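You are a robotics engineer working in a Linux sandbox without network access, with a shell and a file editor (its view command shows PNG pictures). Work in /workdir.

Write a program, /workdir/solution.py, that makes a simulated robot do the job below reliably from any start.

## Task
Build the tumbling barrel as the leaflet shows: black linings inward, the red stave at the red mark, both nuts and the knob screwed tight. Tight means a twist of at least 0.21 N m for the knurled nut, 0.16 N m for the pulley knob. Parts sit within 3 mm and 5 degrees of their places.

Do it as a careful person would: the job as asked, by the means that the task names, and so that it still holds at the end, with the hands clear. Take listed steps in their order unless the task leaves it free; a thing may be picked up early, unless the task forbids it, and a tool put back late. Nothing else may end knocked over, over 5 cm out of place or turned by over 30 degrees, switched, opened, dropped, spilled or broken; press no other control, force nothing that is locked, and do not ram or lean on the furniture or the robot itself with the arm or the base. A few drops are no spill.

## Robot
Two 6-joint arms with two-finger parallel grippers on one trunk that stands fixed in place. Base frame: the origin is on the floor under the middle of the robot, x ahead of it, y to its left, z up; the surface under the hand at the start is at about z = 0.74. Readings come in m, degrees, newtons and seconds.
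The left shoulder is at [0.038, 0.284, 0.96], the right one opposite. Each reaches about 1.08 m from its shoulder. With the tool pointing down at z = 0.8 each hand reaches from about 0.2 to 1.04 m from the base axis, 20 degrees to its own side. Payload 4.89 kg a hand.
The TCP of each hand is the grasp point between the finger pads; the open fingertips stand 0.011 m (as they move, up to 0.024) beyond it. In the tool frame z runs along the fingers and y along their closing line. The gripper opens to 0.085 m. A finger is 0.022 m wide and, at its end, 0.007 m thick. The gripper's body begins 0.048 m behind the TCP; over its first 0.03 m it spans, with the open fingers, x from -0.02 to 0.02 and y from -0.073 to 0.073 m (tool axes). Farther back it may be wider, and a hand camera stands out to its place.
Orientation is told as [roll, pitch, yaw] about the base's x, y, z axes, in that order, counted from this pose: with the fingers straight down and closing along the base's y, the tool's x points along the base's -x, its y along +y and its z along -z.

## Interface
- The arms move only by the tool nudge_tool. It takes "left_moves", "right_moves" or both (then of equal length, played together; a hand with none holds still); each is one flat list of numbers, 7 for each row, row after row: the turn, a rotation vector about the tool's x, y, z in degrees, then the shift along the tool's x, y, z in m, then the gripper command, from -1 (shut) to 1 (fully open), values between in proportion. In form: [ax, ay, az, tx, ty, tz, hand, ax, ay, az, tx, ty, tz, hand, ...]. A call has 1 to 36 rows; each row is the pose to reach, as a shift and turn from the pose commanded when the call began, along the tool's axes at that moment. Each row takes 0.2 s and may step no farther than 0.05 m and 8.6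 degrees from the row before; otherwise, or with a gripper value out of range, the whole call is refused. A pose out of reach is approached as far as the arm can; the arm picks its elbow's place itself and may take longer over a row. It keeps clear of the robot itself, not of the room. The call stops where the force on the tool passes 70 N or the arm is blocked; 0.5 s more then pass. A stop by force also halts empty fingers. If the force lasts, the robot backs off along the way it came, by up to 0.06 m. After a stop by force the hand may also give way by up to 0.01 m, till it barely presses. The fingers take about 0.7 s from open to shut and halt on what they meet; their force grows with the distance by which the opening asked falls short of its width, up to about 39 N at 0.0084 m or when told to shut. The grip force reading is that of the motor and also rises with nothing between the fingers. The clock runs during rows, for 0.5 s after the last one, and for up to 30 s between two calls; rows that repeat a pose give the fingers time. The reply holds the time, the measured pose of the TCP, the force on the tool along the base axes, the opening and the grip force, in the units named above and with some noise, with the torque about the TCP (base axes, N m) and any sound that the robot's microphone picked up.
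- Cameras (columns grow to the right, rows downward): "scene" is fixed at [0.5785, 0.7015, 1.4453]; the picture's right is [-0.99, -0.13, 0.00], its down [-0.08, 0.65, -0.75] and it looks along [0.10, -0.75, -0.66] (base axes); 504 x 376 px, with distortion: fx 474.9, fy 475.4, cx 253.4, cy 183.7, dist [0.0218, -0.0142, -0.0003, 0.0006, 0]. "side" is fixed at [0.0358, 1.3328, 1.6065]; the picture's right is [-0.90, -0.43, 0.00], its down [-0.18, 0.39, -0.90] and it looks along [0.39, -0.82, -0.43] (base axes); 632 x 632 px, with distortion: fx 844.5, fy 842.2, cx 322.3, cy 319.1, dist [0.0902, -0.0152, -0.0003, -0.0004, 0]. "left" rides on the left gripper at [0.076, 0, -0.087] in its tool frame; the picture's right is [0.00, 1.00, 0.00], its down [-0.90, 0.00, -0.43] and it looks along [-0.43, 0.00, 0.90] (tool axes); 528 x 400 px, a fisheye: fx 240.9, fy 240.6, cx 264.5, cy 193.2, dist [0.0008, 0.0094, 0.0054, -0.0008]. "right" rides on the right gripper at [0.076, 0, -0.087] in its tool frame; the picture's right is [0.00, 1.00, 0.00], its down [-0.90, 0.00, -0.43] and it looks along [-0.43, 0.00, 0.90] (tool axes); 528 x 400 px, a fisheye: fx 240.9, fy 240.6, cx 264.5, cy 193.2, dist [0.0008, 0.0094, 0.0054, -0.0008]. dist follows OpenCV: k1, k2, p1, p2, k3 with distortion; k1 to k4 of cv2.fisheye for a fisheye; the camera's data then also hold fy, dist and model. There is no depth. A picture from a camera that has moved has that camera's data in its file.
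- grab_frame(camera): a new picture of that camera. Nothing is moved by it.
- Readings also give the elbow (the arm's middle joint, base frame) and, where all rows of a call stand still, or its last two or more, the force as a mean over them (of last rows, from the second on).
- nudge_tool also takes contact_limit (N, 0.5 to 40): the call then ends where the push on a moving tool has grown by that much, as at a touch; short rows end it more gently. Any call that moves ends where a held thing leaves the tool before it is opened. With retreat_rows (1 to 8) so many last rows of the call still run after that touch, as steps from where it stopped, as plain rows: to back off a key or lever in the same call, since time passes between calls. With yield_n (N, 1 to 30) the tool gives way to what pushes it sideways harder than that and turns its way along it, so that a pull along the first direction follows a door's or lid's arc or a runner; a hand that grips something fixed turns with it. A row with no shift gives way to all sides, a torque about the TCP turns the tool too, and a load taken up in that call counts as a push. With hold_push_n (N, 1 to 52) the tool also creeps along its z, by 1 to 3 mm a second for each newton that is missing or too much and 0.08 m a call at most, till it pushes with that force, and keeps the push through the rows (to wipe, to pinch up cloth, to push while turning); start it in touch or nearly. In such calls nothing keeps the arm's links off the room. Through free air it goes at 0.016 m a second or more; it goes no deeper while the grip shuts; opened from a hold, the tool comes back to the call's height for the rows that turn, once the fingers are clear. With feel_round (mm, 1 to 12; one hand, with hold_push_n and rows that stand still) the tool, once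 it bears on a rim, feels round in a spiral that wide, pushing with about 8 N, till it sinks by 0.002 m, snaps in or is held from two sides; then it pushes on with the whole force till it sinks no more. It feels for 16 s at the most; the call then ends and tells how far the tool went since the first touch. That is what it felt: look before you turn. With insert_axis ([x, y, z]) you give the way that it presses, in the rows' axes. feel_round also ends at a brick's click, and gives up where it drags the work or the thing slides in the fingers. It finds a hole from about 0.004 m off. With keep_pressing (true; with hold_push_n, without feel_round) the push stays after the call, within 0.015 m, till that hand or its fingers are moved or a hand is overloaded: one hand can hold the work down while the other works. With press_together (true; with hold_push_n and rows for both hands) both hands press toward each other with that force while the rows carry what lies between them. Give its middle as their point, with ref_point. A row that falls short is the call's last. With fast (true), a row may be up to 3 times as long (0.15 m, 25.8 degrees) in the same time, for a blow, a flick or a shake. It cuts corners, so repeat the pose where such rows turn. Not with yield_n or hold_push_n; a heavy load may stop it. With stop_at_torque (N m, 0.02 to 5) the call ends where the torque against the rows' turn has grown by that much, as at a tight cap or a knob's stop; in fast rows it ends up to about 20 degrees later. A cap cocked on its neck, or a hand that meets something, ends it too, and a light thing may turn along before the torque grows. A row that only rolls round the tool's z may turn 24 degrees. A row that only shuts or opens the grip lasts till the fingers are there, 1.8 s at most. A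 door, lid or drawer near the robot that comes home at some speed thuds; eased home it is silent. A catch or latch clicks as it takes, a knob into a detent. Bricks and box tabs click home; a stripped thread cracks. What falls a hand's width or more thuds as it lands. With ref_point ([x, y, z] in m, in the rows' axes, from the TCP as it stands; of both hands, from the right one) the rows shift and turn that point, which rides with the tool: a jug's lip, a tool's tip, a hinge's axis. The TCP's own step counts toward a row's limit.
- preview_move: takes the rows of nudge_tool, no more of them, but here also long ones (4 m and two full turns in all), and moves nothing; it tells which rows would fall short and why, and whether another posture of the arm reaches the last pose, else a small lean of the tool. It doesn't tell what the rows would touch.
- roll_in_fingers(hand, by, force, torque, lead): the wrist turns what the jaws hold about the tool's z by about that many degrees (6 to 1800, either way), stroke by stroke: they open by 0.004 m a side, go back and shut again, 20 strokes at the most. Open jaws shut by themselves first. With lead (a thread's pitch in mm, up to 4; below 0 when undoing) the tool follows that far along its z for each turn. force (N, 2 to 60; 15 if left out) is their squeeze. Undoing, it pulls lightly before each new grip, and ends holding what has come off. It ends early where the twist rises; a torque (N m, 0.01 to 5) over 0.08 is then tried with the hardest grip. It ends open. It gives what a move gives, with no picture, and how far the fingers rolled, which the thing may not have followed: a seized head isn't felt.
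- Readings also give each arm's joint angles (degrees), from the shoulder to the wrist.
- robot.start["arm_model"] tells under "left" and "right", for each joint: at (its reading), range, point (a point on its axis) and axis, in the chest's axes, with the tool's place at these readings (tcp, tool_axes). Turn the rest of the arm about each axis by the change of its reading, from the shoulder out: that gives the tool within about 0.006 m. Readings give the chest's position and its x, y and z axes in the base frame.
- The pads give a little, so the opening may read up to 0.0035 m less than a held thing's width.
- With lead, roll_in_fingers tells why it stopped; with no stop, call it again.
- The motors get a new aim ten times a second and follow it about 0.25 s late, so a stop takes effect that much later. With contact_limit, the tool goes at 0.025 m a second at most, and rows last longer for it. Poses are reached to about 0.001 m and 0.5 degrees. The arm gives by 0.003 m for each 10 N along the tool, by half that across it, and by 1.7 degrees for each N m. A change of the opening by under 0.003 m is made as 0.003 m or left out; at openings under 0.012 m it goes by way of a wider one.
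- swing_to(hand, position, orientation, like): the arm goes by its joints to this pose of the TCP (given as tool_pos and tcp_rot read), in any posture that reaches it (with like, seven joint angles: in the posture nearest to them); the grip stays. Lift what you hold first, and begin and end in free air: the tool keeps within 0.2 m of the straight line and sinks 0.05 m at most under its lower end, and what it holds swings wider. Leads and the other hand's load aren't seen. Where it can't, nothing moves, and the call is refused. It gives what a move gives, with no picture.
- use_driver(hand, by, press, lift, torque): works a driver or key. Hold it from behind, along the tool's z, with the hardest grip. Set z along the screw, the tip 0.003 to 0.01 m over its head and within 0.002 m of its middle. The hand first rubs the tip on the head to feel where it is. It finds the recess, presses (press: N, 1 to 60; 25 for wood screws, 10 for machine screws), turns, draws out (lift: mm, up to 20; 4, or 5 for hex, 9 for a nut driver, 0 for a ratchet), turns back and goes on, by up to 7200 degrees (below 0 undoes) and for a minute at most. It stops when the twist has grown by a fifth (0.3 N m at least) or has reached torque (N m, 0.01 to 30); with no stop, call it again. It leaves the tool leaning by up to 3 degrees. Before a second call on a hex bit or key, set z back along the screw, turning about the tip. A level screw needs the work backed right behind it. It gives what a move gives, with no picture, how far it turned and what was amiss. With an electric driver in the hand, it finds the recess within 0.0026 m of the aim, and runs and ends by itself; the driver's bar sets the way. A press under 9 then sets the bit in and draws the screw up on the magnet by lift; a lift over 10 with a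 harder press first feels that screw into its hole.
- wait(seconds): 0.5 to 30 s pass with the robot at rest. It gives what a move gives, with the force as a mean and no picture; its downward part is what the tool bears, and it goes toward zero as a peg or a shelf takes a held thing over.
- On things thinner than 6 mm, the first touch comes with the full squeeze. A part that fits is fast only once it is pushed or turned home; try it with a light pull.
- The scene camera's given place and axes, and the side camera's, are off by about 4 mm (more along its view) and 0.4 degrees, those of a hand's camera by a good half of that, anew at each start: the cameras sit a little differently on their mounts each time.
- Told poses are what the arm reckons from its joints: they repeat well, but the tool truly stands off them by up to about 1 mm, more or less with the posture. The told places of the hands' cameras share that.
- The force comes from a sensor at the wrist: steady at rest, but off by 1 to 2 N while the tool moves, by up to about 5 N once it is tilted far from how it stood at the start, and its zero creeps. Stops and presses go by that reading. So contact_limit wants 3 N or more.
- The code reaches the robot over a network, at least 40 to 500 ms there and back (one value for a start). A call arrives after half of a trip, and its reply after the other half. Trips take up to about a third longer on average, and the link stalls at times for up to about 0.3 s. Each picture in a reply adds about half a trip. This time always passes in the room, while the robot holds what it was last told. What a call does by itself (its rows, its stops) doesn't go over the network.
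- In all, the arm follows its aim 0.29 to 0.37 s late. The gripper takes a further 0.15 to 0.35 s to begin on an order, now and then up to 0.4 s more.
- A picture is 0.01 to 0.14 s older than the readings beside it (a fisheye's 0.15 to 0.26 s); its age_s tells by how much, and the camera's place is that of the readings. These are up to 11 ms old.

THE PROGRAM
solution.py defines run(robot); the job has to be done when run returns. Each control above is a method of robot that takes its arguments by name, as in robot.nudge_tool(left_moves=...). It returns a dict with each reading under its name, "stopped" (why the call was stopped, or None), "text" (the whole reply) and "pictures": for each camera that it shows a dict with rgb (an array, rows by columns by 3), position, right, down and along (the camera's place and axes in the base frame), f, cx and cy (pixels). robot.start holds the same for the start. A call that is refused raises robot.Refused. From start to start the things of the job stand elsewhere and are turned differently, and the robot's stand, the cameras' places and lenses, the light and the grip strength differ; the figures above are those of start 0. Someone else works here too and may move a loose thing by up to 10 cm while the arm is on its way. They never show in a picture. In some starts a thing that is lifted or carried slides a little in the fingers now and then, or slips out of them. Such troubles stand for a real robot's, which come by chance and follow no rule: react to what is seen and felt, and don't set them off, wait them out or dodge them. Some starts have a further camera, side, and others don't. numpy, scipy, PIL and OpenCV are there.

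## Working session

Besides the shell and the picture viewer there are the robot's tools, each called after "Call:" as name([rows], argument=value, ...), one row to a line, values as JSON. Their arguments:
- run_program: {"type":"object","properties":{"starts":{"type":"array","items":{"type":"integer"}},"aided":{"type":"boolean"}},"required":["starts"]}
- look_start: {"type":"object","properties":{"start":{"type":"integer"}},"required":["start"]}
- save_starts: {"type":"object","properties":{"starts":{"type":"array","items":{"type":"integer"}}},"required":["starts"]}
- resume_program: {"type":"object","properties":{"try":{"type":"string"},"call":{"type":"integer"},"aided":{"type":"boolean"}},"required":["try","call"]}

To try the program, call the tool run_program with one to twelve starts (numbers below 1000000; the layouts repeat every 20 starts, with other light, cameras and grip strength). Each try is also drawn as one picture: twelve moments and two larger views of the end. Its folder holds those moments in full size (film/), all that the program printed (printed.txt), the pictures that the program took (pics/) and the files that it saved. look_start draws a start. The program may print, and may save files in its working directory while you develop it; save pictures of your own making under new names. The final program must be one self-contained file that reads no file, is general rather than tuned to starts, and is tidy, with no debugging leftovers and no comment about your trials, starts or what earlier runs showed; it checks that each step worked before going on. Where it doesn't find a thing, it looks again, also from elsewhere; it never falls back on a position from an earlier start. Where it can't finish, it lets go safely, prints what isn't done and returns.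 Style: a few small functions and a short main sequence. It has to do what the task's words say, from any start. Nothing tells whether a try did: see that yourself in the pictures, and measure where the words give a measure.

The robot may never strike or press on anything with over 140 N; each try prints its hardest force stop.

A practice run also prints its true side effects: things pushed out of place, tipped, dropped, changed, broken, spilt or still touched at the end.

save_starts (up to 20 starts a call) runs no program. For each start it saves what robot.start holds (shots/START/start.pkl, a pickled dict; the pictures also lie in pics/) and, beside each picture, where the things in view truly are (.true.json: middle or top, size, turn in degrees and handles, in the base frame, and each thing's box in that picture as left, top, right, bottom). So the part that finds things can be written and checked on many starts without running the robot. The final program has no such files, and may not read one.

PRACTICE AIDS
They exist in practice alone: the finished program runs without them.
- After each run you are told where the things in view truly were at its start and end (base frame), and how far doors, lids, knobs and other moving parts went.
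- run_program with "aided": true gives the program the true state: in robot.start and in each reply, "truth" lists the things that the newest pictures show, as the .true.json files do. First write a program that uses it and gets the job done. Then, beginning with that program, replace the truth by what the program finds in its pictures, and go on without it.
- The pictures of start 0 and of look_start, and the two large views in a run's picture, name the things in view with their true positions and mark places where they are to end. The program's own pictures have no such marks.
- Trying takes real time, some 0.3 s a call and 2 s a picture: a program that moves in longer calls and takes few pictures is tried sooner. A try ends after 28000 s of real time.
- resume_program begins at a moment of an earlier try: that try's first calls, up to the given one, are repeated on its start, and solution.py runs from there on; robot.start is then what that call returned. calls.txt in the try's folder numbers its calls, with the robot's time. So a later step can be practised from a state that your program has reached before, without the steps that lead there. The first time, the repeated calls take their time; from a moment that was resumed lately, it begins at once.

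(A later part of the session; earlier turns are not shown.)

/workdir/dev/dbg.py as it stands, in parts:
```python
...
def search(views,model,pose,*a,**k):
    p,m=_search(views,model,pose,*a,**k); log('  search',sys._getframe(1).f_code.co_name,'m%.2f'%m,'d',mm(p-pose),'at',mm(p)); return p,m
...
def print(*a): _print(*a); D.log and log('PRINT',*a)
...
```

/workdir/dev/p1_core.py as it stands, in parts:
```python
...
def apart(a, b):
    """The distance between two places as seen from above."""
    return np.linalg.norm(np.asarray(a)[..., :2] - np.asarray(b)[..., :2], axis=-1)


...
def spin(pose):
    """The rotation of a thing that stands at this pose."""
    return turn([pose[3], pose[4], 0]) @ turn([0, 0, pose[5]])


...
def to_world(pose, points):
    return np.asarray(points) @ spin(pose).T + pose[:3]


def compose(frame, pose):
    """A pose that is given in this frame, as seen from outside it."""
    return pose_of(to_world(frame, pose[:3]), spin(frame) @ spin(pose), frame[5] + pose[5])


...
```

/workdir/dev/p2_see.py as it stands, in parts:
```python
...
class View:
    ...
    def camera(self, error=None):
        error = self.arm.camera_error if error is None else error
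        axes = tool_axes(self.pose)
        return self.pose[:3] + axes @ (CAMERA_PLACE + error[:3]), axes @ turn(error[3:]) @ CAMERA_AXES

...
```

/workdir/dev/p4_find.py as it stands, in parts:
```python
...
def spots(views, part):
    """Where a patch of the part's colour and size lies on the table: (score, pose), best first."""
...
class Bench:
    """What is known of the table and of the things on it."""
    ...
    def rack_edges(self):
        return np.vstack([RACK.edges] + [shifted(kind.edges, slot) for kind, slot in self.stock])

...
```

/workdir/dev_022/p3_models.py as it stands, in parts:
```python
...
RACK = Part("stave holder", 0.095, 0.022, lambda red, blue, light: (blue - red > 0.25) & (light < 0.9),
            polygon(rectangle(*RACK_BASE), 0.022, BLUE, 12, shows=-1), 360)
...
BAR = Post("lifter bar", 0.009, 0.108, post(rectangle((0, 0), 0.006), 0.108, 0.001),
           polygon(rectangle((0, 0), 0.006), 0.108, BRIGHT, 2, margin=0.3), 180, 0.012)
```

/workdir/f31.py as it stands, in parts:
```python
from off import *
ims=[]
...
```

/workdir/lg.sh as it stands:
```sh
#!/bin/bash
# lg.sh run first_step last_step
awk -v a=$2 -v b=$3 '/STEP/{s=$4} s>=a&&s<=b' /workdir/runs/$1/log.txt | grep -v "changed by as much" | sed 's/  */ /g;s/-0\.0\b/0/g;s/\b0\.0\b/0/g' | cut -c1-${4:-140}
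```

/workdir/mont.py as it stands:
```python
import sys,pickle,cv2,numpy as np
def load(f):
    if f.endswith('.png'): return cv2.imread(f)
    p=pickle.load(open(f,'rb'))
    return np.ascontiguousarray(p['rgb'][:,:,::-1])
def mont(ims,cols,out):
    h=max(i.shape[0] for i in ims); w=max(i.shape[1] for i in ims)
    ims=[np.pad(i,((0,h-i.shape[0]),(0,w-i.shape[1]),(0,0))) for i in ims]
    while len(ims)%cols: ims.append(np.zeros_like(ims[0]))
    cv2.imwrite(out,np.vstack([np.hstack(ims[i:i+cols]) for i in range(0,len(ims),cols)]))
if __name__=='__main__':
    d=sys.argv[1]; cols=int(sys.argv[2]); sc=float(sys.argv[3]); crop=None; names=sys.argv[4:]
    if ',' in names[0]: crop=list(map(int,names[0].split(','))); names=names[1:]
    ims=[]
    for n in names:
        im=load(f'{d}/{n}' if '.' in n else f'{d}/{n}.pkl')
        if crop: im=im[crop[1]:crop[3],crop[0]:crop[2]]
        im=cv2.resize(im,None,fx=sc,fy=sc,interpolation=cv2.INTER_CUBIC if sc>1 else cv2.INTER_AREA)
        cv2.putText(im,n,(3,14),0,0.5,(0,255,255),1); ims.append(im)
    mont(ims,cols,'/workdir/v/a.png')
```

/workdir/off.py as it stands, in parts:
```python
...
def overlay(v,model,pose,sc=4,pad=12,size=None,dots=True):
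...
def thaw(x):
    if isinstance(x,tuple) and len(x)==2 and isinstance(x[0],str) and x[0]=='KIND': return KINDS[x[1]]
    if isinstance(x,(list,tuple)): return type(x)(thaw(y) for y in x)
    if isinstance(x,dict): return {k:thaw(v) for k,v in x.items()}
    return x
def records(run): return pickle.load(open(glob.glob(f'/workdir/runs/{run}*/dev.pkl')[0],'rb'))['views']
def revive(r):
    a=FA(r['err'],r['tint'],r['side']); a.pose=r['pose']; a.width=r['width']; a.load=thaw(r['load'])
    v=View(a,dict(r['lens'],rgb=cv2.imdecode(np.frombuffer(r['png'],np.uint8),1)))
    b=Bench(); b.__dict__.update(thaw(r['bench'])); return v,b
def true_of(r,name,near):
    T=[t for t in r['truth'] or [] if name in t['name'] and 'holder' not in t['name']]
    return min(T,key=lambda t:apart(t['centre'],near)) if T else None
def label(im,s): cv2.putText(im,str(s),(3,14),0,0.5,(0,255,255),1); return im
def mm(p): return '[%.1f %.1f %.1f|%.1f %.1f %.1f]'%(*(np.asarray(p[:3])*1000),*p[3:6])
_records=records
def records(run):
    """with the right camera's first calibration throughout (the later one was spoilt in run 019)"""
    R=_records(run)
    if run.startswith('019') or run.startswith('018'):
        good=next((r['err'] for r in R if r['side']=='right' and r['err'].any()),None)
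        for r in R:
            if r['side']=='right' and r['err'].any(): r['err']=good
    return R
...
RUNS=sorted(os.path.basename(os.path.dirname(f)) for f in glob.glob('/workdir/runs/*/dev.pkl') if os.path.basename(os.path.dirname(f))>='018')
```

Call:
run_program(starts=[0,3,4,7,9,10,15,19], aided=true)

```text
start 0: the program ran to its end; ended at 180 s after 101 calls; force stops 0; side effects: none; picture: runs/028_start0/film.png
truly, at the start (base frame, m): barrel foot middle [0.779, -0.047, 0.824], turned -89.0 degrees; barrel stave middle [0.669, 0.235, 0.806], turned 103.0 degrees; barrel stave middle [0.717, 0.246, 0.806], turned 103.0 degrees; barrel stave middle [0.766, 0.258, 0.806], turned 103.0 degrees; barrel stave middle [0.815, 0.269, 0.806], turned 103.0 degrees; red hatch stave middle [0.686, 0.157, 0.806], turned 103.0 degrees; barrel stave middle [0.735, 0.168, 0.806], turned 103.0 degrees; barrel stave middle [0.784, 0.18, 0.806], turned 103.0 degrees; barrel stave middle [0.833, 0.191, 0.806], turned 103.0 degrees; lifter bar middle [0.688, 0.307, 0.8], turned -77.0 degrees; lifter bar middle [0.766, 0.324, 0.8], turned -77.0 degrees; barrel top plate middle [0.841, -0.343, 0.776], turned -87.0 degrees; nylon spacer middle [0.591, 0.014, 0.744], turned 117.0 degrees; nylon spacer middle [0.688, -0.197, 0.744], turned 82.0 degrees; belt pulley middle [0.597, -0.475, 0.748], turned -9.0 degrees; knurled nut middle [0.695, -0.352, 0.746], turned -25.0 degrees
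truly, at the end (base frame, m): barrel foot middle [0.715, -0.013, 0.824], turned -89.0 degrees; barrel stave middle [0.669, 0.235, 0.806], turned 103.0 degrees; barrel stave middle [0.717, 0.246, 0.806], turned 103.0 degrees; barrel stave middle [0.766, 0.258, 0.806], turned 103.0 degrees; barrel stave middle [0.815, 0.269, 0.806], turned 103.0 degrees; red hatch stave middle [0.686, 0.157, 0.806], turned 103.0 degrees; barrel stave middle [0.735, 0.168, 0.806], turned 103.0 degrees; barrel stave middle [0.784, 0.18, 0.806], turned 103.0 degrees; barrel stave middle [0.833, 0.191, 0.806], turned 103.0 degrees; lifter bar middle [0.688, 0.307, 0.8], turned -77.0 degrees; lifter bar middle [0.766, 0.324, 0.8], turned -77.0 degrees; barrel top plate middle [0.841, -0.343, 0.776], turned -87.0 degrees; nylon spacer middle [0.581, -0.136, 0.744], turned 102.0 degrees; nylon spacer middle [0.688, -0.197, 0.744], turned 82.0 degrees; belt pulley middle [0.597, -0.475, 0.748], turned -9.0 degrees; knurled nut middle [0.695, -0.352, 0.746], turned -25.0 degrees
T 3 a lifter bar the fingers missed the lifter bar
Trouble with a lifter bar: the fingers missed the lifter bar.
dev stop
calls 101 t 179.7 views 23

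start 3: the program ran to its end; ended at 677 s after 326 calls; force stops 0; side effects: none; picture: runs/028_start3/film.png
truly, at the start (base frame, m): barrel foot middle [0.736, -0.005, 0.824], turned -82.0 degrees; barrel stave middle [0.701, 0.29, 0.806], turned 83.0 degrees; barrel stave middle [0.751, 0.284, 0.806], turned 83.0 degrees; barrel stave middle [0.801, 0.278, 0.806], turned 83.0 degrees; barrel stave middle [0.85, 0.271, 0.806], turned 83.0 degrees; red hatch stave middle [0.692, 0.211, 0.806], turned 83.0 degrees; barrel stave middle [0.741, 0.204, 0.806], turned 83.0 degrees; barrel stave middle [0.791, 0.198, 0.806], turned 83.0 degrees; barrel stave middle [0.84, 0.192, 0.806], turned 83.0 degrees; lifter bar middle [0.744, 0.35, 0.8], turned -97.0 degrees; lifter bar middle [0.824, 0.34, 0.8], turned -97.0 degrees; barrel top plate middle [0.759, -0.259, 0.776], turned -164.0 degrees; nylon spacer middle [0.549, -0.161, 0.744], turned -51.0 degrees; nylon spacer middle [0.569, 0.108, 0.744], turned 99.0 degrees; belt pulley middle [0.642, -0.476, 0.748], turned -113.0 degrees; knurled nut middle [0.535, -0.229, 0.746], turned 163.0 degrees
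truly, at the end (base frame, m): barrel foot middle [0.723, -0.002, 0.824], turned -82.0 degrees; barrel stave middle [0.69, 0.053, 0.812], turned 31.0 degrees; barrel stave middle [0.777, 0.031, 0.812], turned -59.0 degrees; barrel stave middle [0.738, 0.06, 0.812], turned -14.0 degrees; barrel stave middle [0.662, 0.013, 0.812], turned 76.0 degrees; red hatch stave middle [0.669, -0.034, 0.812], turned 121.0 degrees; barrel stave middle [0.708, -0.063, 0.812], turned 166.0 degrees; barrel stave middle [0.756, -0.055, 0.812], turned -149.0 degrees; barrel stave middle [0.784, -0.017, 0.812], turned -104.0 degrees; lifter bar middle [0.719, 0.028, 0.806], turned -82.0 degrees; lifter bar middle [0.727, -0.031, 0.806], turned -82.0 degrees; barrel top plate middle [0.759, -0.259, 0.776], turned -164.0 degrees; nylon spacer middle [0.549, -0.161, 0.744], turned -51.0 degrees; nylon spacer middle [0.569, 0.108, 0.744], turned 99.0 degrees; belt pulley middle [0.642, -0.476, 0.748], turned -113.0 degrees; knurled nut middle [0.535, -0.229, 0.746], turned 163.0 degrees
dev stop
calls 326 t 676.9 views 58

start 4: the program ran to its end; ended at 804 s after 372 calls; force stops 0; side effects: none; picture: runs/028_start4/film.png
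truly, at the start (base frame, m): barrel foot middle [0.845, -0.003, 0.824], turned -104.0 degrees; barrel stave middle [0.688, 0.3, 0.806], turned 75.0 degrees; barrel stave middle [0.737, 0.287, 0.806], turned 75.0 degrees; barrel stave middle [0.785, 0.274, 0.806], turned 75.0 degrees; barrel stave middle [0.833, 0.262, 0.806], turned 75.0 degrees; red hatch stave middle [0.668, 0.223, 0.806], turned 75.0 degrees; barrel stave middle [0.716, 0.21, 0.806], turned 75.0 degrees; barrel stave middle [0.765, 0.197, 0.806], turned 75.0 degrees; barrel stave middle [0.813, 0.184, 0.806], turned 75.0 degrees; lifter bar middle [0.739, 0.354, 0.8], turned -105.0 degrees; lifter bar middle [0.816, 0.333, 0.8], turned -105.0 degrees; barrel top plate middle [0.868, -0.259, 0.776], turned 7.0 degrees; nylon spacer middle [0.706, -0.389, 0.744], turned 106.0 degrees; nylon spacer middle [0.674, -0.061, 0.744], turned 175.0 degrees; belt pulley middle [0.803, -0.472, 0.748], turned -50.0 degrees; knurled nut middle [0.683, -0.183, 0.746], turned 96.0 degrees
truly, at the end (base frame, m): barrel foot middle [0.721, -0.002, 0.824], turned -103.0 degrees; barrel stave middle [0.688, 0.299, 0.806], turned 75.0 degrees; barrel stave middle [0.711, 0.06, 0.812], turned 10.0 degrees; barrel stave middle [0.783, 0.01, 0.812], turned -80.0 degrees; barrel stave middle [0.757, 0.05, 0.812], turned -36.0 degrees; red hatch stave middle [0.659, -0.011, 0.812], turned 100.0 degrees; barrel stave middle [0.772, -0.039, 0.812], turned -125.0 degrees; barrel stave middle [0.685, -0.053, 0.812], turned 145.0 degrees; barrel stave middle [0.731, -0.064, 0.812], turned -171.0 degrees; lifter bar middle [0.728, 0.027, 0.806], turned -103.0 degrees; lifter bar middle [0.714, -0.031, 0.806], turned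 -103.0 degrees; barrel top plate middle [0.868, -0.259, 0.776], turned 7.0 degrees; nylon spacer middle [0.706, -0.389, 0.744], turned 106.0 degrees; nylon spacer middle [0.635, -0.261, 0.744], turned 161.0 degrees; belt pulley middle [0.803, -0.472, 0.748], turned -50.0 degrees; knurled nut middle [0.683, -0.183, 0.746], turned 96.0 degrees
T 12 a stave the stave has slid too far in the fingers
  -> barrel stave [0.002 0.007 0.066] 0 ground 0.022 0.022
dev stop
calls 372 t 803.3 views 67

start 7: the program ran to its end; ended at 704 s after 354 calls; force stops 0; side effects: none; picture: runs/028_start7/film.png
truly, at the start (base frame, m): barrel foot middle [0.86, -0.002, 0.824], turned -100.0 degrees; barrel stave middle [0.709, 0.33, 0.806], turned 59.0 degrees; barrel stave middle [0.752, 0.305, 0.806], turned 59.0 degrees; barrel stave middle [0.795, 0.279, 0.806], turned 59.0 degrees; barrel stave middle [0.838, 0.253, 0.806], turned 59.0 degrees; red hatch stave middle [0.668, 0.262, 0.806], turned 59.0 degrees; barrel stave middle [0.711, 0.236, 0.806], turned 59.0 degrees; barrel stave middle [0.754, 0.21, 0.806], turned 59.0 degrees; barrel stave middle [0.796, 0.184, 0.806], turned 59.0 degrees; lifter bar middle [0.773, 0.368, 0.8], turned -121.0 degrees; lifter bar middle [0.841, 0.327, 0.8], turned -121.0 degrees; barrel top plate middle [0.85, -0.255, 0.776], turned -90.0 degrees; nylon spacer middle [0.634, -0.217, 0.744], turned 30.0 degrees; nylon spacer middle [0.691, -0.176, 0.744], turned 157.0 degrees; belt pulley middle [0.907, -0.531, 0.748], turned -167.0 degrees; knurled nut middle [0.678, -0.093, 0.746], turned -6.0 degrees
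truly, at the end (base frame, m): barrel foot middle [0.723, -0.001, 0.824], turned -99.0 degrees; barrel stave middle [0.669, 0.031, 0.812], turned 58.0 degrees; barrel stave middle [0.709, 0.06, 0.812], turned 13.0 degrees; barrel stave middle [0.756, 0.053, 0.812], turned -32.0 degrees; barrel stave middle [0.785, 0.013, 0.812], turned -77.0 degrees; red hatch stave middle [0.661, -0.015, 0.812], turned 103.0 degrees; barrel stave middle [0.776, -0.034, 0.812], turned -122.0 degrees; barrel stave middle [0.738, -0.062, 0.812], turned -167.0 degrees; barrel stave middle [0.689, -0.054, 0.812], turned 148.0 degrees; lifter bar middle [0.728, 0.029, 0.806], turned -99.0 degrees; lifter bar middle [0.718, -0.031, 0.806], turned -99.0 degrees; barrel top plate middle [0.85, -0.255, 0.776], turned -90.0 degrees; nylon spacer middle [0.634, -0.217, 0.744], turned 30.0 degrees; nylon spacer middle [0.691, -0.176, 0.744], turned 157.0 degrees; belt pulley middle [0.907, -0.531, 0.748], turned -167.0 degrees; knurled nut middle [0.628, 0.148, 0.746], turned 9.0 degrees
dev stop
calls 354 t 704.3 views 66

start 9: the program ran to its end; ended at 264 s after 148 calls; force stops 0; side effects: barrel stave is still touched; picture: runs/028_start9/film.png
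truly, at the start (base frame, m): barrel foot middle [0.715, -0.054, 0.824], turned -79.0 degrees; barrel stave middle [0.566, 0.2, 0.806], turned 101.0 degrees; barrel stave middle [0.615, 0.21, 0.806], turned 101.0 degrees; barrel stave middle [0.664, 0.219, 0.806], turned 101.0 degrees; barrel stave middle [0.713, 0.229, 0.806], turned 101.0 degrees; red hatch stave middle [0.581, 0.122, 0.806], turned 101.0 degrees; barrel stave middle [0.63, 0.131, 0.806], turned 101.0 degrees; barrel stave middle [0.679, 0.141, 0.806], turned 101.0 degrees; barrel stave middle [0.728, 0.15, 0.806], turned 101.0 degrees; lifter bar middle [0.588, 0.271, 0.8], turned -79.0 degrees; lifter bar middle [0.666, 0.286, 0.8], turned -79.0 degrees; barrel top plate middle [0.728, -0.308, 0.776], turned -171.0 degrees; nylon spacer middle [0.554, -0.309, 0.744], turned -122.0 degrees; nylon spacer middle [0.493, -0.443, 0.744], turned -144.0 degrees; belt pulley middle [0.836, -0.536, 0.748], turned 161.0 degrees; knurled nut middle [0.55, -0.367, 0.746], turned -73.0 degrees
truly, at the end (base frame, m): barrel foot middle [0.696, -0.041, 0.824], turned -79.0 degrees; barrel stave middle [0.566, 0.2, 0.806], turned 101.0 degrees; barrel stave middle [0.615, 0.21, 0.806], turned 101.0 degrees; barrel stave middle [0.664, 0.219, 0.806], turned 101.0 degrees; barrel stave middle [0.713, 0.229, 0.806], turned 101.0 degrees; red hatch stave middle [0.644, -0.076, 0.812], turned 123.0 degrees; barrel stave middle [0.63, 0.131, 0.806], turned 101.0 degrees; barrel stave middle [0.679, 0.141, 0.831], turned 101.0 degrees; barrel stave middle [0.728, 0.15, 0.806], turned 101.0 degrees; lifter bar middle [0.69, -0.012, 0.806], turned -79.0 degrees; lifter bar middle [0.702, -0.07, 0.806], turned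 -79.0 degrees; barrel top plate middle [0.728, -0.308, 0.776], turned -171.0 degrees; nylon spacer middle [0.554, -0.309, 0.744], turned -122.0 degrees; nylon spacer middle [0.493, -0.443, 0.744], turned -144.0 degrees; belt pulley middle [0.836, -0.536, 0.748], turned 161.0 degrees; knurled nut middle [0.55, -0.367, 0.746], turned -73.0 degrees
 {kind.name}", left, seat, lambda: set_post(left, bench, kind, seat)
                                                 ~~~~~~~~^^^^^^^^^^^^^^^^^^^^^^^^^
  File "solution.py", line 1339, in set_post
    try: return _sp(arm,bench,kind,seat)
                ~~~^^^^^^^^^^^^^^^^^^^^^
  File "solution.py", line 1087, in set_post
    if barrel_has_moved(bench, carry_post(arm, bench, goal + over + outside)):
                               ~~~~~~~~~~^^^^^^^^^^^^^^^^^^^^^^^^^^^^^^^^^^^
  File "solution.py", line 947, in carry_post
    places = route(arm, bench, start, goal)
  File "solution.py", line 931, in route
    cells.append(cells[-1] - 1 + np.unravel_index((cost[i:i + 3, j:j + 3] + lengths + 1e9 * (lengths == 0)).argmin(), (3, 3)))
                                                   ~~~~~~~~~~~~~~~~~~~~~~~^~~~~~~~~
ValueError: operands could not be broadcast together with shapes (3,2) (3,3) 

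calls 148 t 264.1 views 31

start 10: the program ran to its end; ended at 554 s after 309 calls; force stops 0; side effects: none; picture: runs/028_start10/film.png
truly, at the start (base frame, m): barrel foot middle [0.724, -0.016, 0.824], turned -84.0 degrees; barrel stave middle [0.619, 0.251, 0.806], turned 91.0 degrees; barrel stave middle [0.669, 0.252, 0.806], turned 91.0 degrees; barrel stave middle [0.719, 0.253, 0.806], turned 91.0 degrees; barrel stave middle [0.769, 0.254, 0.806], turned 91.0 degrees; red hatch stave middle [0.621, 0.171, 0.806], turned 91.0 degrees; barrel stave middle [0.671, 0.172, 0.806], turned 91.0 degrees; barrel stave middle [0.721, 0.173, 0.806], turned 91.0 degrees; barrel stave middle [0.771, 0.174, 0.806], turned 91.0 degrees; lifter bar middle [0.652, 0.316, 0.8], turned -89.0 degrees; lifter bar middle [0.732, 0.318, 0.8], turned -89.0 degrees; barrel top plate middle [0.748, -0.256, 0.776], turned -92.0 degrees; nylon spacer middle [0.54, -0.03, 0.744], turned 36.0 degrees; nylon spacer middle [0.486, 0.048, 0.744], turned -16.0 degrees; belt pulley middle [0.867, -0.428, 0.748], turned 147.0 degrees; knurled nut middle [0.605, -0.273, 0.746], turned 54.0 degrees
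truly, at the end (base frame, m): barrel foot middle [0.724, -0.016, 0.824], turned -84.0 degrees; barrel stave middle [0.664, 0.002, 0.812], turned 74.0 degrees; barrel stave middle [0.742, 0.044, 0.812], turned -16.0 degrees; barrel stave middle [0.779, 0.015, 0.812], turned -61.0 degrees; barrel stave middle [0.695, 0.04, 0.812], turned 29.0 degrees; red hatch stave middle [0.669, -0.046, 0.812], turned 119.0 degrees; barrel stave middle [0.756, -0.071, 0.812], turned -151.0 degrees; barrel stave middle [0.707, -0.077, 0.812], turned 164.0 degrees; barrel stave middle [0.785, -0.033, 0.812], turned -106.0 degrees; lifter bar middle [0.721, 0.014, 0.806], turned -84.0 degrees; lifter bar middle [0.728, -0.046, 0.806], turned -84.0 degrees; barrel top plate middle [0.748, -0.256, 0.776], turned -92.0 degrees; nylon spacer middle [0.54, -0.03, 0.744], turned 36.0 degrees; nylon spacer middle [0.486, 0.048, 0.744], turned -16.0 degrees; belt pulley middle [0.867, -0.428, 0.748], turned 147.0 degrees; knurled nut middle [0.605, -0.273, 0.746], turned 54.0 degrees
dev stop
calls 309 t 554.0 views 56

start 15: the program ran to its end; ended at 750 s after 372 calls; force stops 0; side effects: none; picture: runs/028_start15/film.png
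truly, at the start (base frame, m): barrel foot middle [0.753, -0.017, 0.824], turned 179.0 degrees; barrel stave middle [0.614, 0.236, 0.806], turned 114.0 degrees; barrel stave middle [0.659, 0.256, 0.806], turned 114.0 degrees; barrel stave middle [0.705, 0.276, 0.806], turned 114.0 degrees; barrel stave middle [0.751, 0.297, 0.806], turned 114.0 degrees; red hatch stave middle [0.646, 0.163, 0.806], turned 114.0 degrees; barrel stave middle [0.692, 0.183, 0.806], turned 114.0 degrees; barrel stave middle [0.738, 0.203, 0.806], turned 114.0 degrees; barrel stave middle [0.783, 0.224, 0.806], turned 114.0 degrees; lifter bar middle [0.619, 0.31, 0.8], turned -66.0 degrees; lifter bar middle [0.692, 0.342, 0.8], turned -66.0 degrees; barrel top plate middle [0.729, -0.251, 0.776], turned -94.0 degrees; nylon spacer middle [0.587, 0.024, 0.744], turned -1.0 degrees; nylon spacer middle [0.83, -0.394, 0.744], turned 147.0 degrees; belt pulley middle [0.678, -0.471, 0.748], turned 56.0 degrees; knurled nut middle [0.555, -0.24, 0.746], turned -82.0 degrees
truly, at the end (base frame, m): barrel foot middle [0.721, -0.007, 0.824], turned 179.0 degrees; barrel stave middle [0.745, -0.064, 0.812], turned -158.0 degrees; barrel stave middle [0.779, -0.03, 0.812], turned -113.0 degrees; barrel stave middle [0.817, 0.086, 0.8], turned -36.0 degrees; barrel stave middle [0.746, 0.051, 0.812], turned -23.0 degrees; red hatch stave middle [0.698, 0.052, 0.812], turned 22.0 degrees; barrel stave middle [0.663, 0.018, 0.812], turned 66.0 degrees; barrel stave middle [0.662, -0.029, 0.812], turned 112.0 degrees; barrel stave middle [0.697, -0.064, 0.812], turned 157.0 degrees; lifter bar middle [0.751, -0.007, 0.806], turned -1.0 degrees; lifter bar middle [0.691, -0.006, 0.806],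 turned -1.0 degrees; barrel top plate middle [0.729, -0.251, 0.776], turned -94.0 degrees; nylon spacer middle [0.537, 0.024, 0.744], turned -1.0 degrees; nylon spacer middle [0.83, -0.394, 0.744], turned 147.0 degrees; belt pulley middle [0.678, -0.471, 0.748], turned 56.0 degrees; knurled nut middle [0.555, -0.24, 0.746], turned -82.0 degrees
T 11 a stave the stave has slid too far in the fingers
  -> barrel stave [ 0.002 -0.002  0.06 ] 0 ground 0.000 0.000
dev stop
calls 372 t 750.3 views 70

start 19: the program ran to its end; ended at 697 s after 379 calls; force stops 0; side effects: none; picture: runs/028_start19/film.png
truly, at the start (base frame, m): barrel foot middle [0.822, -0.025, 0.824], turned 84.0 degrees; barrel stave middle [0.727, 0.272, 0.806], turned 93.0 degrees; barrel stave middle [0.777, 0.274, 0.806], turned 93.0 degrees; barrel stave middle [0.827, 0.276, 0.806], turned 93.0 degrees; barrel stave middle [0.877, 0.279, 0.806], turned 93.0 degrees; red hatch stave middle [0.731, 0.192, 0.806], turned 93.0 degrees; barrel stave middle [0.781, 0.194, 0.806], turned 93.0 degrees; barrel stave middle [0.831, 0.196, 0.806], turned 93.0 degrees; barrel stave middle [0.881, 0.199, 0.806], turned 93.0 degrees; lifter bar middle [0.759, 0.338, 0.8], turned -87.0 degrees; lifter bar middle [0.839, 0.342, 0.8], turned -87.0 degrees; barrel top plate middle [0.841, -0.262, 0.776], turned 1.0 degrees; nylon spacer middle [0.663, -0.048, 0.744], turned -111.0 degrees; nylon spacer middle [0.652, 0.044, 0.744], turned 122.0 degrees; belt pulley middle [0.792, -0.426, 0.748], turned -116.0 degrees; knurled nut middle [0.692, -0.244, 0.746], turned 44.0 degrees
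truly, at the end (base frame, m): barrel foot middle [0.717, -0.004, 0.824], turned 84.0 degrees; barrel stave middle [0.657, -0.023, 0.812], turned 107.0 degrees; barrel stave middle [0.689, -0.06, 0.812], turned 152.0 degrees; barrel stave middle [0.736, -0.064, 0.812], turned -163.0 degrees; barrel stave middle [0.773, -0.033, 0.812], turned -118.0 degrees; red hatch stave middle [0.778, 0.015, 0.812], turned -73.0 degrees; barrel stave middle [0.746, 0.051, 0.812], turned -28.0 degrees; barrel stave middle [0.7, 0.056, 0.812], turned 17.0 degrees; barrel stave middle [0.662, 0.025, 0.812], turned 62.0 degrees; lifter bar middle [0.715, -0.035, 0.806], turned -96.0 degrees; lifter bar middle [0.665, 0.249, 0.794], turned -91.0 degrees; barrel top plate middle [0.841, -0.262, 0.776], turned 1.0 degrees; nylon spacer middle [0.633, -0.168, 0.744], turned -127.0 degrees; nylon spacer middle [0.623, 0.153, 0.744], turned 122.0 degrees; belt pulley middle [0.792, -0.426, 0.748], turned -116.0 degrees; knurled nut middle [0.692, -0.244, 0.746], turned 44.0 degrees
T 4 a lifter bar the lifter bar has slipped out of the fingers
  -> lifter bar [-0.003  0.018  0.054] 0 ground 0.000 0.000
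dev stop
calls 379 t 696.8 views 70
```

```bash
cd /workdir; ./lg.sh 028_start0 2 3; ./lg.sh 028_start9 6 6; for r in 3 4 7 10 15 19; do grep -h "slide_of_post" runs/028_start$r/log.txt | grep -v -E "\[-?0\. +-?0\. +-?0\.\]" | tr '\n' ' '; echo; done; ./lg.sh 028_start4 12 12 | head -20; ./lg.sh 028_start19 4 4 | head -20
```

```text
73 130 STEP 2 finding the staves
79 144 look 17 measure_barrel [701.1 -39.4 939.8|0 0.1 -118.6] 
82 149 look 18 measure_barrel [665.6 19.8 1019.9|-0.2 -0.1 -33.7] 
85 154 look 19 measure_barrel [734.1 10.3 939.7|0 0.2 51.4] 
85 154 fit measure_barrel m0.96 d [-0.4 0.1 0|0 0 0.3] cam [-3.3 -2.3 6.9|0.1 -0.2 -0.2] at [714.6 -12.6 740.0|0 0 270.9]
88 159 look 20 measure_rack [747.7 203.6 1020.0|0 -0.1 0] 
88 159 fit measure_rack m0.39 d [4.4 -2.0 0|0 0 0.3] 
93 165 look 21 read_staves [604.7 179.8 1020.1|-0.1 0 12.8] 
93 165 read_staves -> None
93 165 staves [(-25, -40, 0), (-75, -40, 180), (25, -40, 0), (75, -40, 0), (-25, 40, 0), (-75, 40, 180), (25, 40, 0), (75, 40, 0)]
93 165 STEP 3 a lifter bar
98 174 look 22 draw_post [638.4 295.5 916.2|0.1 -0.1 -76.9] 
98 174 fit draw_post m0.25 d [1.9 0.9 0|0 0 2.3] 
100 178 feel close_on [0 -0.1 -0.1|0.1 -0.1 0] F [ 0.3 -0.2 0.5] w 0.0279
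101 180 grip 0 F [ 0.2 -0.3 0.1] 30.4
101 180 PRINT T 3 a lifter bar the fingers missed the lifter bar
101 180 PRINT Trouble with a lifter bar: the fingers missed the lifter bar.
101 180 PRINT dev stop
101 180 PRINT calls 101 t 179.7 views 23
139 252 STEP 6 a stave
144 257 look 30 draw_post [679.2 141.3 927.8|0.1 0.1 -78.7] 
144 257 fit draw_post m0.51 d [0 0 0|0 0 -0.1] 
146 261 feel close_on [0.9 0.1 -0.2|0.1 0.2 0.2] F [-0.2 0. 0.4] w 0.026
147 263 grip 0.01 F [-0.2 -0.1 0.8] 27.5
148 264 PRINT {kind.name}", left, seat, lambda: set_post(left, bench, kind, seat)
 ~~~~~~~~^^^^^^^^^^^^^^^^^^^^^^^^^
 File "solution.py", line 1339, in set_post
 try: return _sp(arm,bench,kind,seat)
 ~~~^^^^^^^^^^^^^^^^^^^^^
 File "solution.py", line 1087, in set_post
 if barrel_has_moved(bench, carry_post(arm, bench, goal + over + outside)):
 ~~~~~~~~~~^^^^^^^^^^^^^^^^^^^^^^^^^^^^^^^^^^^
 File "solution.py", line 947, in carry_post
 places = route(arm, bench, start, goal)
 File "solution.py", line 931, in route
 cells.append(cells[-1] - 1 + np.unravel_index((cost[i:i + 3, j:j + 3] + lengths + 1e9 * (lengths == 0)).argmin(), (3, 3)))
 ~~~~~~~~~~~~~~~~~~~~~~~^~~~~~~~~
ValueError: operands could not be broadcast together with shapes (3,2) (3,3) 

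148 264 PRINT calls 148 t 264.1 views 31

188 409   slide_of_post -> [-0.006  0.    -0.011] 191 416   slide_of_post -> [ 0.0045  0.     -0.0025] 194 433   slide_of_post -> [ 0.  0. -0.] 197 440   slide_of_post -> [ 0.  0. -0.] 344 750   slide_of_post -> [-0.008   0.      0.0003] 
130 254   slide_of_post -> [ 0.  0. -0.] 135 272   slide_of_post -> [ 0.  0. -0.] 140 284   slide_of_post -> [ 0.  0. -0.] 273 548   slide_of_post -> [-0.0013  0.     -0.0045] 
151 276   slide_of_post -> [-0.0013  0.     -0.0065] 181 328   slide_of_post -> [-0.0018  0.     -0.004 ] 273 486   slide_of_post -> [-0.002  0.     0.003] 276 496   slide_of_post -> [ 0.  0. -0.] 279 499   slide_of_post -> [ 0.  0. -0.] 
153 311   slide_of_post -> [-0.003  0.     0.003] 158 318   slide_of_post -> [ 0.0023  0.     -0.0085] 264 520   slide_of_post -> [-0.0065  0.      0.001 ] 270 543   slide_of_post -> [ 0.005   0.     -0.0155] 324 654   slide_of_post -> [-0.001   0.     -0.0125] 327 667   slide_of_post -> [-0.0013  0.     -0.006 ] 

334 734 STEP 12 a stave
337 739 look 60 draw_post [688.5 299.4 927.9|0 -0.3 75.3] 
337 739 fit draw_post m0.81 d [0.4 0.6 0|0 0 -0.1] 
339 744 feel close_on [0.1 0 0.1|0 -0.1 -0.2] F [ 0.5 -0.4 0.7] w 0.026
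340 746 grip 0.0099 F [ 0.3 -0.1 0.8] 32.3
342 749 feel carry_post [0 -0.1 -0.2|0 -0.1 -0.2] F [ 0.2 0.2 -0.4] w 0.0099
344 750 look 61 carry_post [688.3 299.4 886.9|0 -0.1 75.3] held truth off [ 0.5 0.6 -14.9] tilt 1
344 750 slide_of_post -> [-0.008 0. 0.0003]
344 750 PRINT T 12 a stave the stave has slid too far in the fingers
344 750 LOST stave [686.5 291.6 778.2|0 -0.1 -14.7] ground [0.022] w 0.0099 F [ 0.5 0.1 -0.9]
345 755 feel set_post [0.3 -0.1 32.9|0.1 -0.1 -0.2] F [0.5 0.1 0.2] w 0.0099
352 770 look 62 views_round [749.6 356.3 980.0|-0.1 0.1 -134.6] 
357 779 look 63 views_round [621.7 354.4 980.0|0 0 -44.8] 
362 787 look 64 views_round [746.8 291.9 979.2|-0.1 0.2 0.2] 
367 794 look 65 views_round [623.7 226.7 979.9|-0.1 0.2 45.3] 
372 803 look 66 views_round [751.0 228.8 979.4|0.1 0 135.3] 
372 803 PRINT -> barrel stave [0.002 0.007 0.066] 0 ground 0.022 0.022
372 803 PRINT dev stop
372 803 PRINT calls 372 t 803.3 views 67
136 245 STEP 4 a lifter bar
141 252 look 28 draw_post [838.2 341.5 915.6|0.3 0 -87.5] 
141 252 fit draw_post m0.42 d [2.1 -1.2 0|0 0 1.0] 
143 256 feel close_on [-0.1 -0.5 0.1|0.3 0 -0.3] F [ 0.3 -0.3 1. ] w 0.0276
144 257 grip 0.012 F [0. 0.3 0.7] 40.8
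146 260 feel carry_post [-0.1 -0.5 -0.3|0.3 -0.1 0.2] F [ 0.1 -0.4 -1.1] w 0.012
148 261 look 29 carry_post [838.5 341.7 874.5|0.3 0 -87.0] held truth off [-0.1 0.5 0.5] tilt 0
148 261 slide_of_post -> [0. 0. 0.]
149 268 feel carry_post [-0.5 -0.5 -0.1|0.2 -0.2 0.4] F [ 0.5 -0.7 -0.6] w 0.012
153 271 look 30 carry_post [709.4 368.4 874.7|0.2 -0.2 -89.5] held truth off [-0.4 0.5 0.3] tilt 0
153 271 slide_of_post -> [0. 0. 0.]
154 278 STOP stopped in row 15 (left hand): the held thing left the tool; the commanded pose is now the measured one
154 278 PRINT T 4 a lifter bar the lifter bar has slipped out of the fingers
154 278 LOST lifter bar [668.1 230.8 777.4|0.4 -0.2 -2.0] ground [0.] w 0 F [ 0.2 -0.6 -0.2]
156 280 look 31 set_post [667.7 230.1 874.5|0.4 -0.2 -92.0] 
160 286 look 32 views_round [737.7 288.2 979.9|-0.1 0.2 -140.3] 
163 291 look 33 views_round [610.3 299.8 979.6|0 -0.1 -50.1] 
166 295 look 34 views_round [727.9 225.2 979.6|-0.1 0.1 -5.4] 
169 299 look 35 views_round [598.9 172.9 979.4|0.1 -0.1 39.7] 
172 304 look 36 views_round [725.4 161.7 979.6|0.1 0.1 129.9] 
```

```bash
cd /workdir; cat > f32.py <<'E'
from off import *
for run in RUNS:
    last=None
    for r in _records(run):
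        if r['load'] is None or not r['truth']: last=None; continue
        k,held=thaw(r['load'])
        if isinstance(k,Post) and run>='026':
            held=held.copy(); held[0]=0; held[2]=-(k.height-0.011)
        hh={'top plate':.072,'knob':.02}.get(k.name,k.height)
        c=to_world(compose(r['pose'],held),[0,0,hh/2]); t=true_of(r,{'pulley':'belt'}.get(k.name,k.name),c)
        if t is None: continue
        off=((t['centre']-c)@spin(r['pose']))*1000
        if 2.6<np.abs(off).max()<25 and (last is None or np.abs(off-last).max()>2): print(run,r['n'],r['who'],k.name,off.round(1),t['tilt'])
        last=off
E
sed -i 's/^from off import \*/from off import *\nfrom off import _records/' f32.py; python3 f32.py
```

```text
019_start4 47 line_up spacer [-0.1 -0.4  3.2] 0
019_start7 40 line_up stave [ 0.2 -0.6 -3.8] 0
019_start9 45 line_up spacer [-2.9 -0.3  0.6] 0
020_start3 53 line_up spacer [-3.1 -0.4  0.4] 0
022_start0 33 line_up stave [  0.1   0.3 -15.5] 0
022_start0 54 line_up stave [-1.   0.2 -5.1] 0
022_start10 26 line_up stave [ 0.3  1.2 -4.5] 0
022_start15 51 line_up stave [-0.2 -0.6 -2.9] 1
022_start15 100 line_up pulley [ 0.3 -0.5 -5.4] 0
022_start19 43 line_up stave [-0.2 -0.8 -4.4] 0
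022_start19 44 measure_post stave [  0.2  -0.8 -11. ] 0
022_start19 45 measure_barrel stave [  3.4   0.5 -15.8] 0
022_start19 50 measure_barrel stave [ 1.7 -0.2 -9.4] 0
026_start19 43 carry_post stave [ 0.9 -0.4 -3.1] 0
026_start19 60 carry_post stave [ 1.1  0.3 -6.4] 0
028_start10 30 carry_post stave [-0.   1.4 -6.7] 0
028_start10 35 carry_post stave [ 1.2  0.6 -5.4] 0
028_start15 33 carry_post stave [-1.1  0.2 -5.5] 1
028_start15 49 carry_post stave [ -0.2   0.1 -15.8] 0
028_start15 59 carry_post stave [  1.3  -0.  -15.5] 1
028_start15 60 carry_post stave [  1.9  -0.2 -23.2] 1
028_start19 64 carry_post stave [ 0.7  0.2 -3.6] 0
028_start4 35 carry_post stave [ -0.1  -0.4 -17.8] 1
028_start4 61 carry_post stave [  0.5   0.6 -14.9] 1
028_start7 52 carry_post stave [-0.6  0.7 -5.4] 0
```

```bash
cd /workdir; cat > f31.py <<'E'
from off import *
ims=[]
for run,n in (('028_start0',20),('028_start0',22),('028_start19',28)):
    r=records(run)[n]; v,b=revive(r); 
    print(mm(b.rack),[ (t['centre'],t.get('turn')) for t in r['truth'] if 'bar' in t['name'] and 'lifter' in t['name']],[mm(compose(b.rack,s)) for k,s in b.stock if k is BAR])
    ims.append(label(overlay(v,b.rack_edges(),b.rack,size=620),run+' %d'%n))
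mont(ims,3,'v/a.png')
E
python3 f31.py; grep -h -E "search find_large|fit measure_rack|search measure_rack" runs/028_start0/log.txt runs/028_start19/log.txt
```

```text
[697.2 204.2 740.0|0.0 0.0 12.7] [([0.688, 0.307, 0.8], None), ([0.766, 0.324, 0.8], None)] ['[635.1 297.8 746.0|0.0 0.0 12.7]', '[713.1 315.4 746.0|0.0 0.0 12.7]']
[701.6 202.2 740.0|0.0 0.0 13.1] [([0.688, 0.307, 0.8], None), ([0.766, 0.324, 0.8], None)] ['[638.9 295.4 746.0|0.0 0.0 13.1]', '[716.8 313.5 746.0|0.0 0.0 13.1]']
[803.7 235.4 740.0|0.0 0.0 2.8] [([0.715, -0.035, 0.806], None), ([0.839, 0.342, 0.8], None)] ['[838.6 342.2 746.0|0.0 0.0 2.8]']
23 32   search find_large m0.32 d [-1.9 -0.1 0.0|0.0 0.0 164.7] at [838.1 -342.6 740.0|0.0 0.0 164.7]
23 32   search find_large m0.84 d [-0.2 0.7 0.0|0.0 0.0 270.6] at [779.8 -46.8 740.0|0.0 0.0 270.6]
23 32   search find_large m0.11 d [-12.7 4.3 0.0|0.0 0.0 268.7] at [857.3 226.8 740.0|0.0 0.0 268.7]
23 32   search find_large m0.30 d [-72.8 -68.3 0.0|0.0 0.0 12.7] at [697.2 204.2 740.0|0.0 0.0 12.7]
23 32   search find_large m0.20 d [-27.7 44.0 0.0|0.0 0.0 89.4] at [789.8 479.0 740.0|0.0 0.0 89.4]
23 32   search find_large m0.19 d [69.8 21.9 0.0|0.0 0.0 316.5] at [742.3 461.9 740.0|0.0 0.0 316.5]
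23 32   search find_large m0.72 d [-1.7 -0.6 0.0|0.0 0.0 92.9] at [840.8 -343.1 740.0|0.0 0.0 92.9]
23 32   search find_large m0.16 d [1.4 22.1 0.0|0.0 0.0 42.9] at [888.9 249.6 740.0|0.0 0.0 42.9]
23 32   search find_large m0.24 d [10.5 -3.3 0.0|0.0 0.0 26.4] at [738.0 286.7 740.0|0.0 0.0 26.4]
88 159   fit measure_rack m0.39 d [4.4 -2.0 0.0|0.0 0.0 0.3] 
19 29   search find_large m0.31 d [-2.0 -0.5 0.0|0.0 0.0 4.2] at [838.0 -268.0 740.0|0.0 0.0 4.2]
19 29   search find_large m0.87 d [-0.9 -0.1 0.0|0.0 0.0 84.3] at [821.6 -27.6 740.0|0.0 0.0 84.3]
19 29   search find_large m0.19 d [-7.7 -19.6 0.0|0.0 0.0 278.9] at [789.8 220.4 740.0|0.0 0.0 278.9]
19 29   search find_large m0.56 d [12.7 -20.0 0.0|0.0 0.0 2.4] at [802.7 237.5 740.0|0.0 0.0 2.4]
19 29   search find_large m0.20 d [-38.2 56.2 0.0|0.0 0.0 269.1] at [831.8 536.2 740.0|0.0 0.0 269.1]
19 29   search find_large m0.14 d [51.8 69.4 0.0|0.0 0.0 228.4] at [779.3 546.9 740.0|0.0 0.0 228.4]
19 29   search find_large m0.75 d [-1.6 -0.7 0.0|0.0 0.0 1.1] at [840.9 -265.7 740.0|0.0 0.0 1.1]
19 29   search find_large m0.17 d [4.6 -0.5 0.0|0.0 0.0 115.9] at [874.6 252.0 740.0|0.0 0.0 115.9]
19 29   search find_large m0.16 d [14.5 -5.2 0.0|0.0 0.0 74.3] at [752.0 347.3 740.0|0.0 0.0 74.3]
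103 181   fit measure_rack m0.59 d [1.0 -2.1 0.0|0.0 0.0 0.4] 
```

View /workdir/v/a.png

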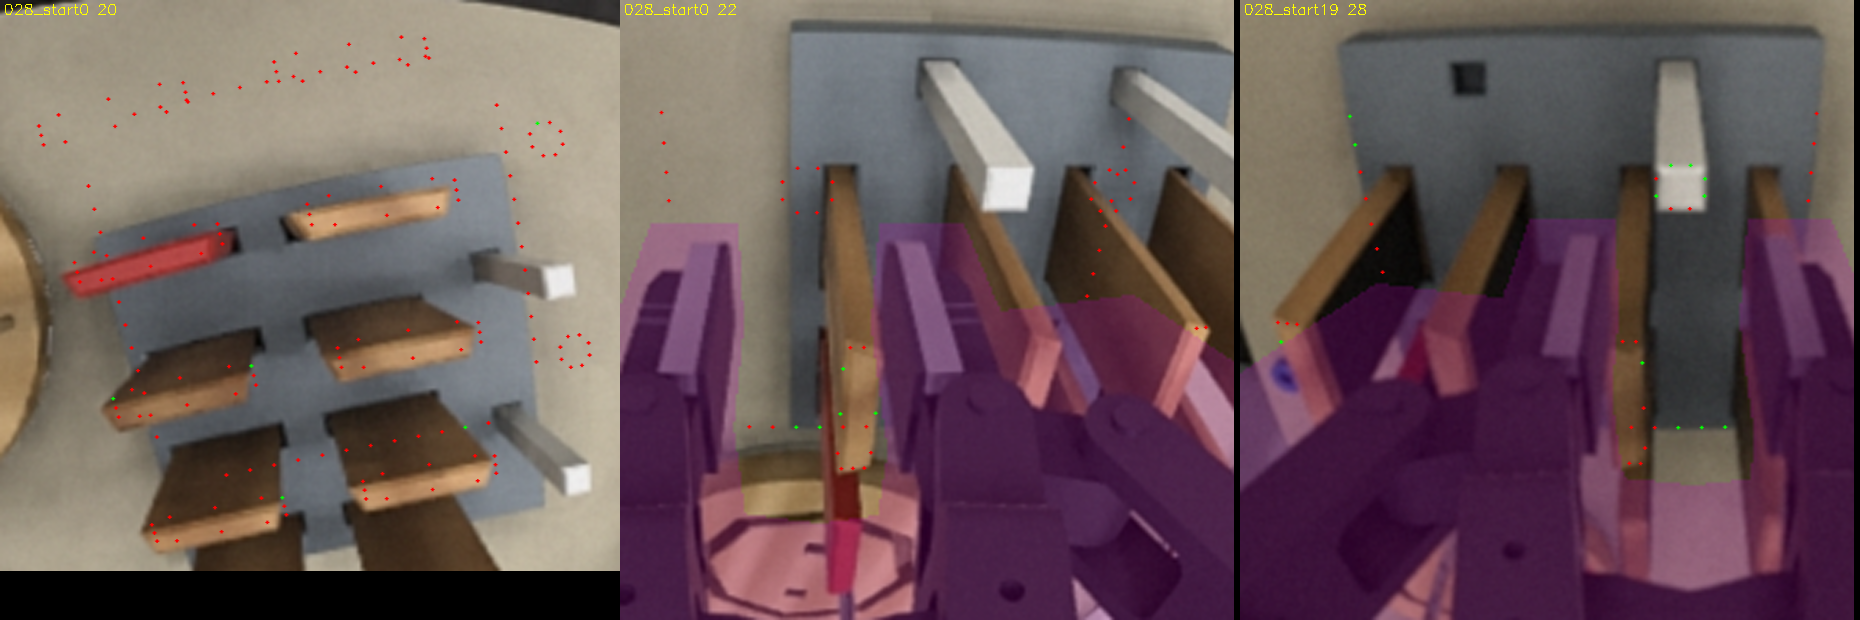

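```bash
cd /workdir; cat > f33.py <<'E'
from off import *
import time
def truth_rack(R):
    for r in R:
        T=[t for t in r['truth'] or [] if 'stave' in t['name'] and 'holder' not in t['name']]
        if len(T)==8: return np.mean([t['centre'] for t in T],0)
def one(run):
    R=records(run); tr=truth_rack(R[:8])
    if tr is None: return run+' no truth'
    S=[r for r in R[:6] if r['who']=='overview']
    for r in S: r['err']=np.zeros(6)
    V=[revive(r)[0] for r in S]; b=Bench(); E=b.rack_edges(); out=run
    places=[p for _,p in spots(V,RACK)][:3]
    for nv,span in ((1,.072),(2,.072),(3,.1)):
        t=time.time()
        F=[search(sorted(V,key=lambda v:apart(v.camera()[0],p))[:nv],E,p,range(0,360,5),span) for p in places]
        p,m=max(F,key=lambda f:f[1]); out+=' | %4.0f m%.2f %.1fs'%(apart(p,tr)*1000,m,time.time()-t)
    return out+' spots '+str([round(apart(p,tr)*1000) for p in places])
from multiprocessing import Pool
if __name__=='__main__':
  with Pool(4) as P:
    for o in P.map(one,[r for r in RUNS if r[:3] in('019','020','022','028')]): print(o)
E
nproc; OMP_NUM_THREADS=1 python3 f33.py; grep -h "fit measure_rack" runs/0[12]*/log.txt | awk '{print $5}' | sort | tr '\n' ' '
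```

```text
2
019_start0 |    5 m0.27 9.2s |    6 m0.26 16.8s |    3 m0.24 49.3s spots [66, 232, 240]
019_start1 |    4 m0.34 7.7s |    2 m0.31 15.4s |    2 m0.34 45.4s spots [20, 244, 240]
019_start4 |    3 m0.49 8.5s |    3 m0.51 16.5s |    3 m0.35 41.2s spots [42, 263, 232]
019_start5 |    3 m0.55 7.0s |    4 m0.47 15.0s |    4 m0.30 44.5s spots [52, 255, 236]
019_start7 |    6 m0.45 4.4s |    6 m0.43 6.2s |    6 m0.30 35.4s spots [247, 31, 216]
019_start9 |    3 m0.58 6.3s |    3 m0.50 10.5s |    3 m0.39 42.4s spots [50, 258, 340]
020_start3 |    4 m0.49 5.5s |    4 m0.42 13.1s |    4 m0.37 35.8s spots [17, 267]
020_start6 |    3 m0.58 4.4s |    3 m0.60 9.6s |    2 m0.45 29.7s spots [59, 249]
020_start8 |    3 m0.51 7.4s |    3 m0.49 13.1s |    3 m0.45 49.1s spots [51, 276, 346]
022_start0 |    5 m0.27 6.2s |    6 m0.26 10.6s |    3 m0.25 48.9s spots [66, 232, 240]
022_start10 |    6 m0.49 4.8s |    5 m0.45 10.2s |    5 m0.29 20.8s spots [13, 270]
022_start11 |    1 m0.56 4.9s |    1 m0.47 11.9s |    1 m0.42 31.2s spots [52, 245]
022_start12 |    0 m0.47 11.2s |    1 m0.45 8.7s |    1 m0.38 37.0s spots [57, 250, 211]
022_start13 |    5 m0.51 6.3s |    5 m0.47 11.1s |    5 m0.35 37.8s spots [46, 229, 241]
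022_start14 |    4 m0.60 11.0s |    4 m0.54 18.0s |    4 m0.42 40.6s spots [58, 280, 315]
022_start15 |    3 m0.53 5.9s |    3 m0.51 8.2s |    3 m0.39 28.8s spots [37, 252]
022_start16 |    3 m0.46 6.8s |    3 m0.34 10.4s |    3 m0.29 42.8s spots [51, 260, 233]
022_start17 |    6 m0.61 7.1s |    7 m0.54 16.4s |    6 m0.39 42.7s spots [28, 229, 290]
022_start18 |    2 m0.57 4.5s |    3 m0.38 6.8s |    3 m0.37 27.0s spots [21, 239]
022_start19 |    3 m0.53 6.7s |    3 m0.49 13.4s |    2 m0.48 41.4s spots [24, 253, 254]
022_start6 |    3 m0.55 4.0s |    3 m0.58 9.8s |    2 m0.43 33.9s spots [57, 249]
028_start0 |   54 m0.30 8.2s |    6 m0.25 16.8s |    4 m0.27 30.3s spots [63, 232, 240]
028_start10 |    6 m0.46 2.4s |    5 m0.44 8.7s |    5 m0.30 22.6s spots [13, 270]
028_start15 |    3 m0.58 5.1s |    3 m0.49 9.5s |    3 m0.40 32.9s spots [37, 252]
028_start19 |    3 m0.56 4.9s |    2 m0.49 12.5s |    2 m0.48 38.3s spots [26, 253, 254]
028_start3 |    4 m0.51 2.3s |    4 m0.43 5.1s |    4 m0.39 15.8s spots [17, 267]
028_start4 |    3 m0.51 10.7s |    3 m0.49 11.1s |    3 m0.33 33.3s spots [42, 262, 230]
028_start7 |    6 m0.49 3.0s |    6 m0.43 5.6s |    6 m0.32 17.9s spots [247, 31, 216]
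028_start9 |    3 m0.61 3.4s |    3 m0.53 13.7s |    3 m0.44 27.4s spots [50, 257, 340]
m0.39 m0.47 m0.49 m0.50 m0.52 m0.52 m0.52 m0.53 m0.53 m0.54 m0.54 m0.54 m0.54 m0.55 m0.56 m0.56 m0.56 m0.56 m0.56 m0.56 m0.56 m0.56 m0.57 m0.57 m0.57 m0.57 m0.57 m0.57 m0.57 m0.58 m0.58 m0.58 m0.59 m0.59 m0.59 m0.59 m0.59 m0.60 m0.60 m0.62 m0.67 m0.73 m0.74 
```

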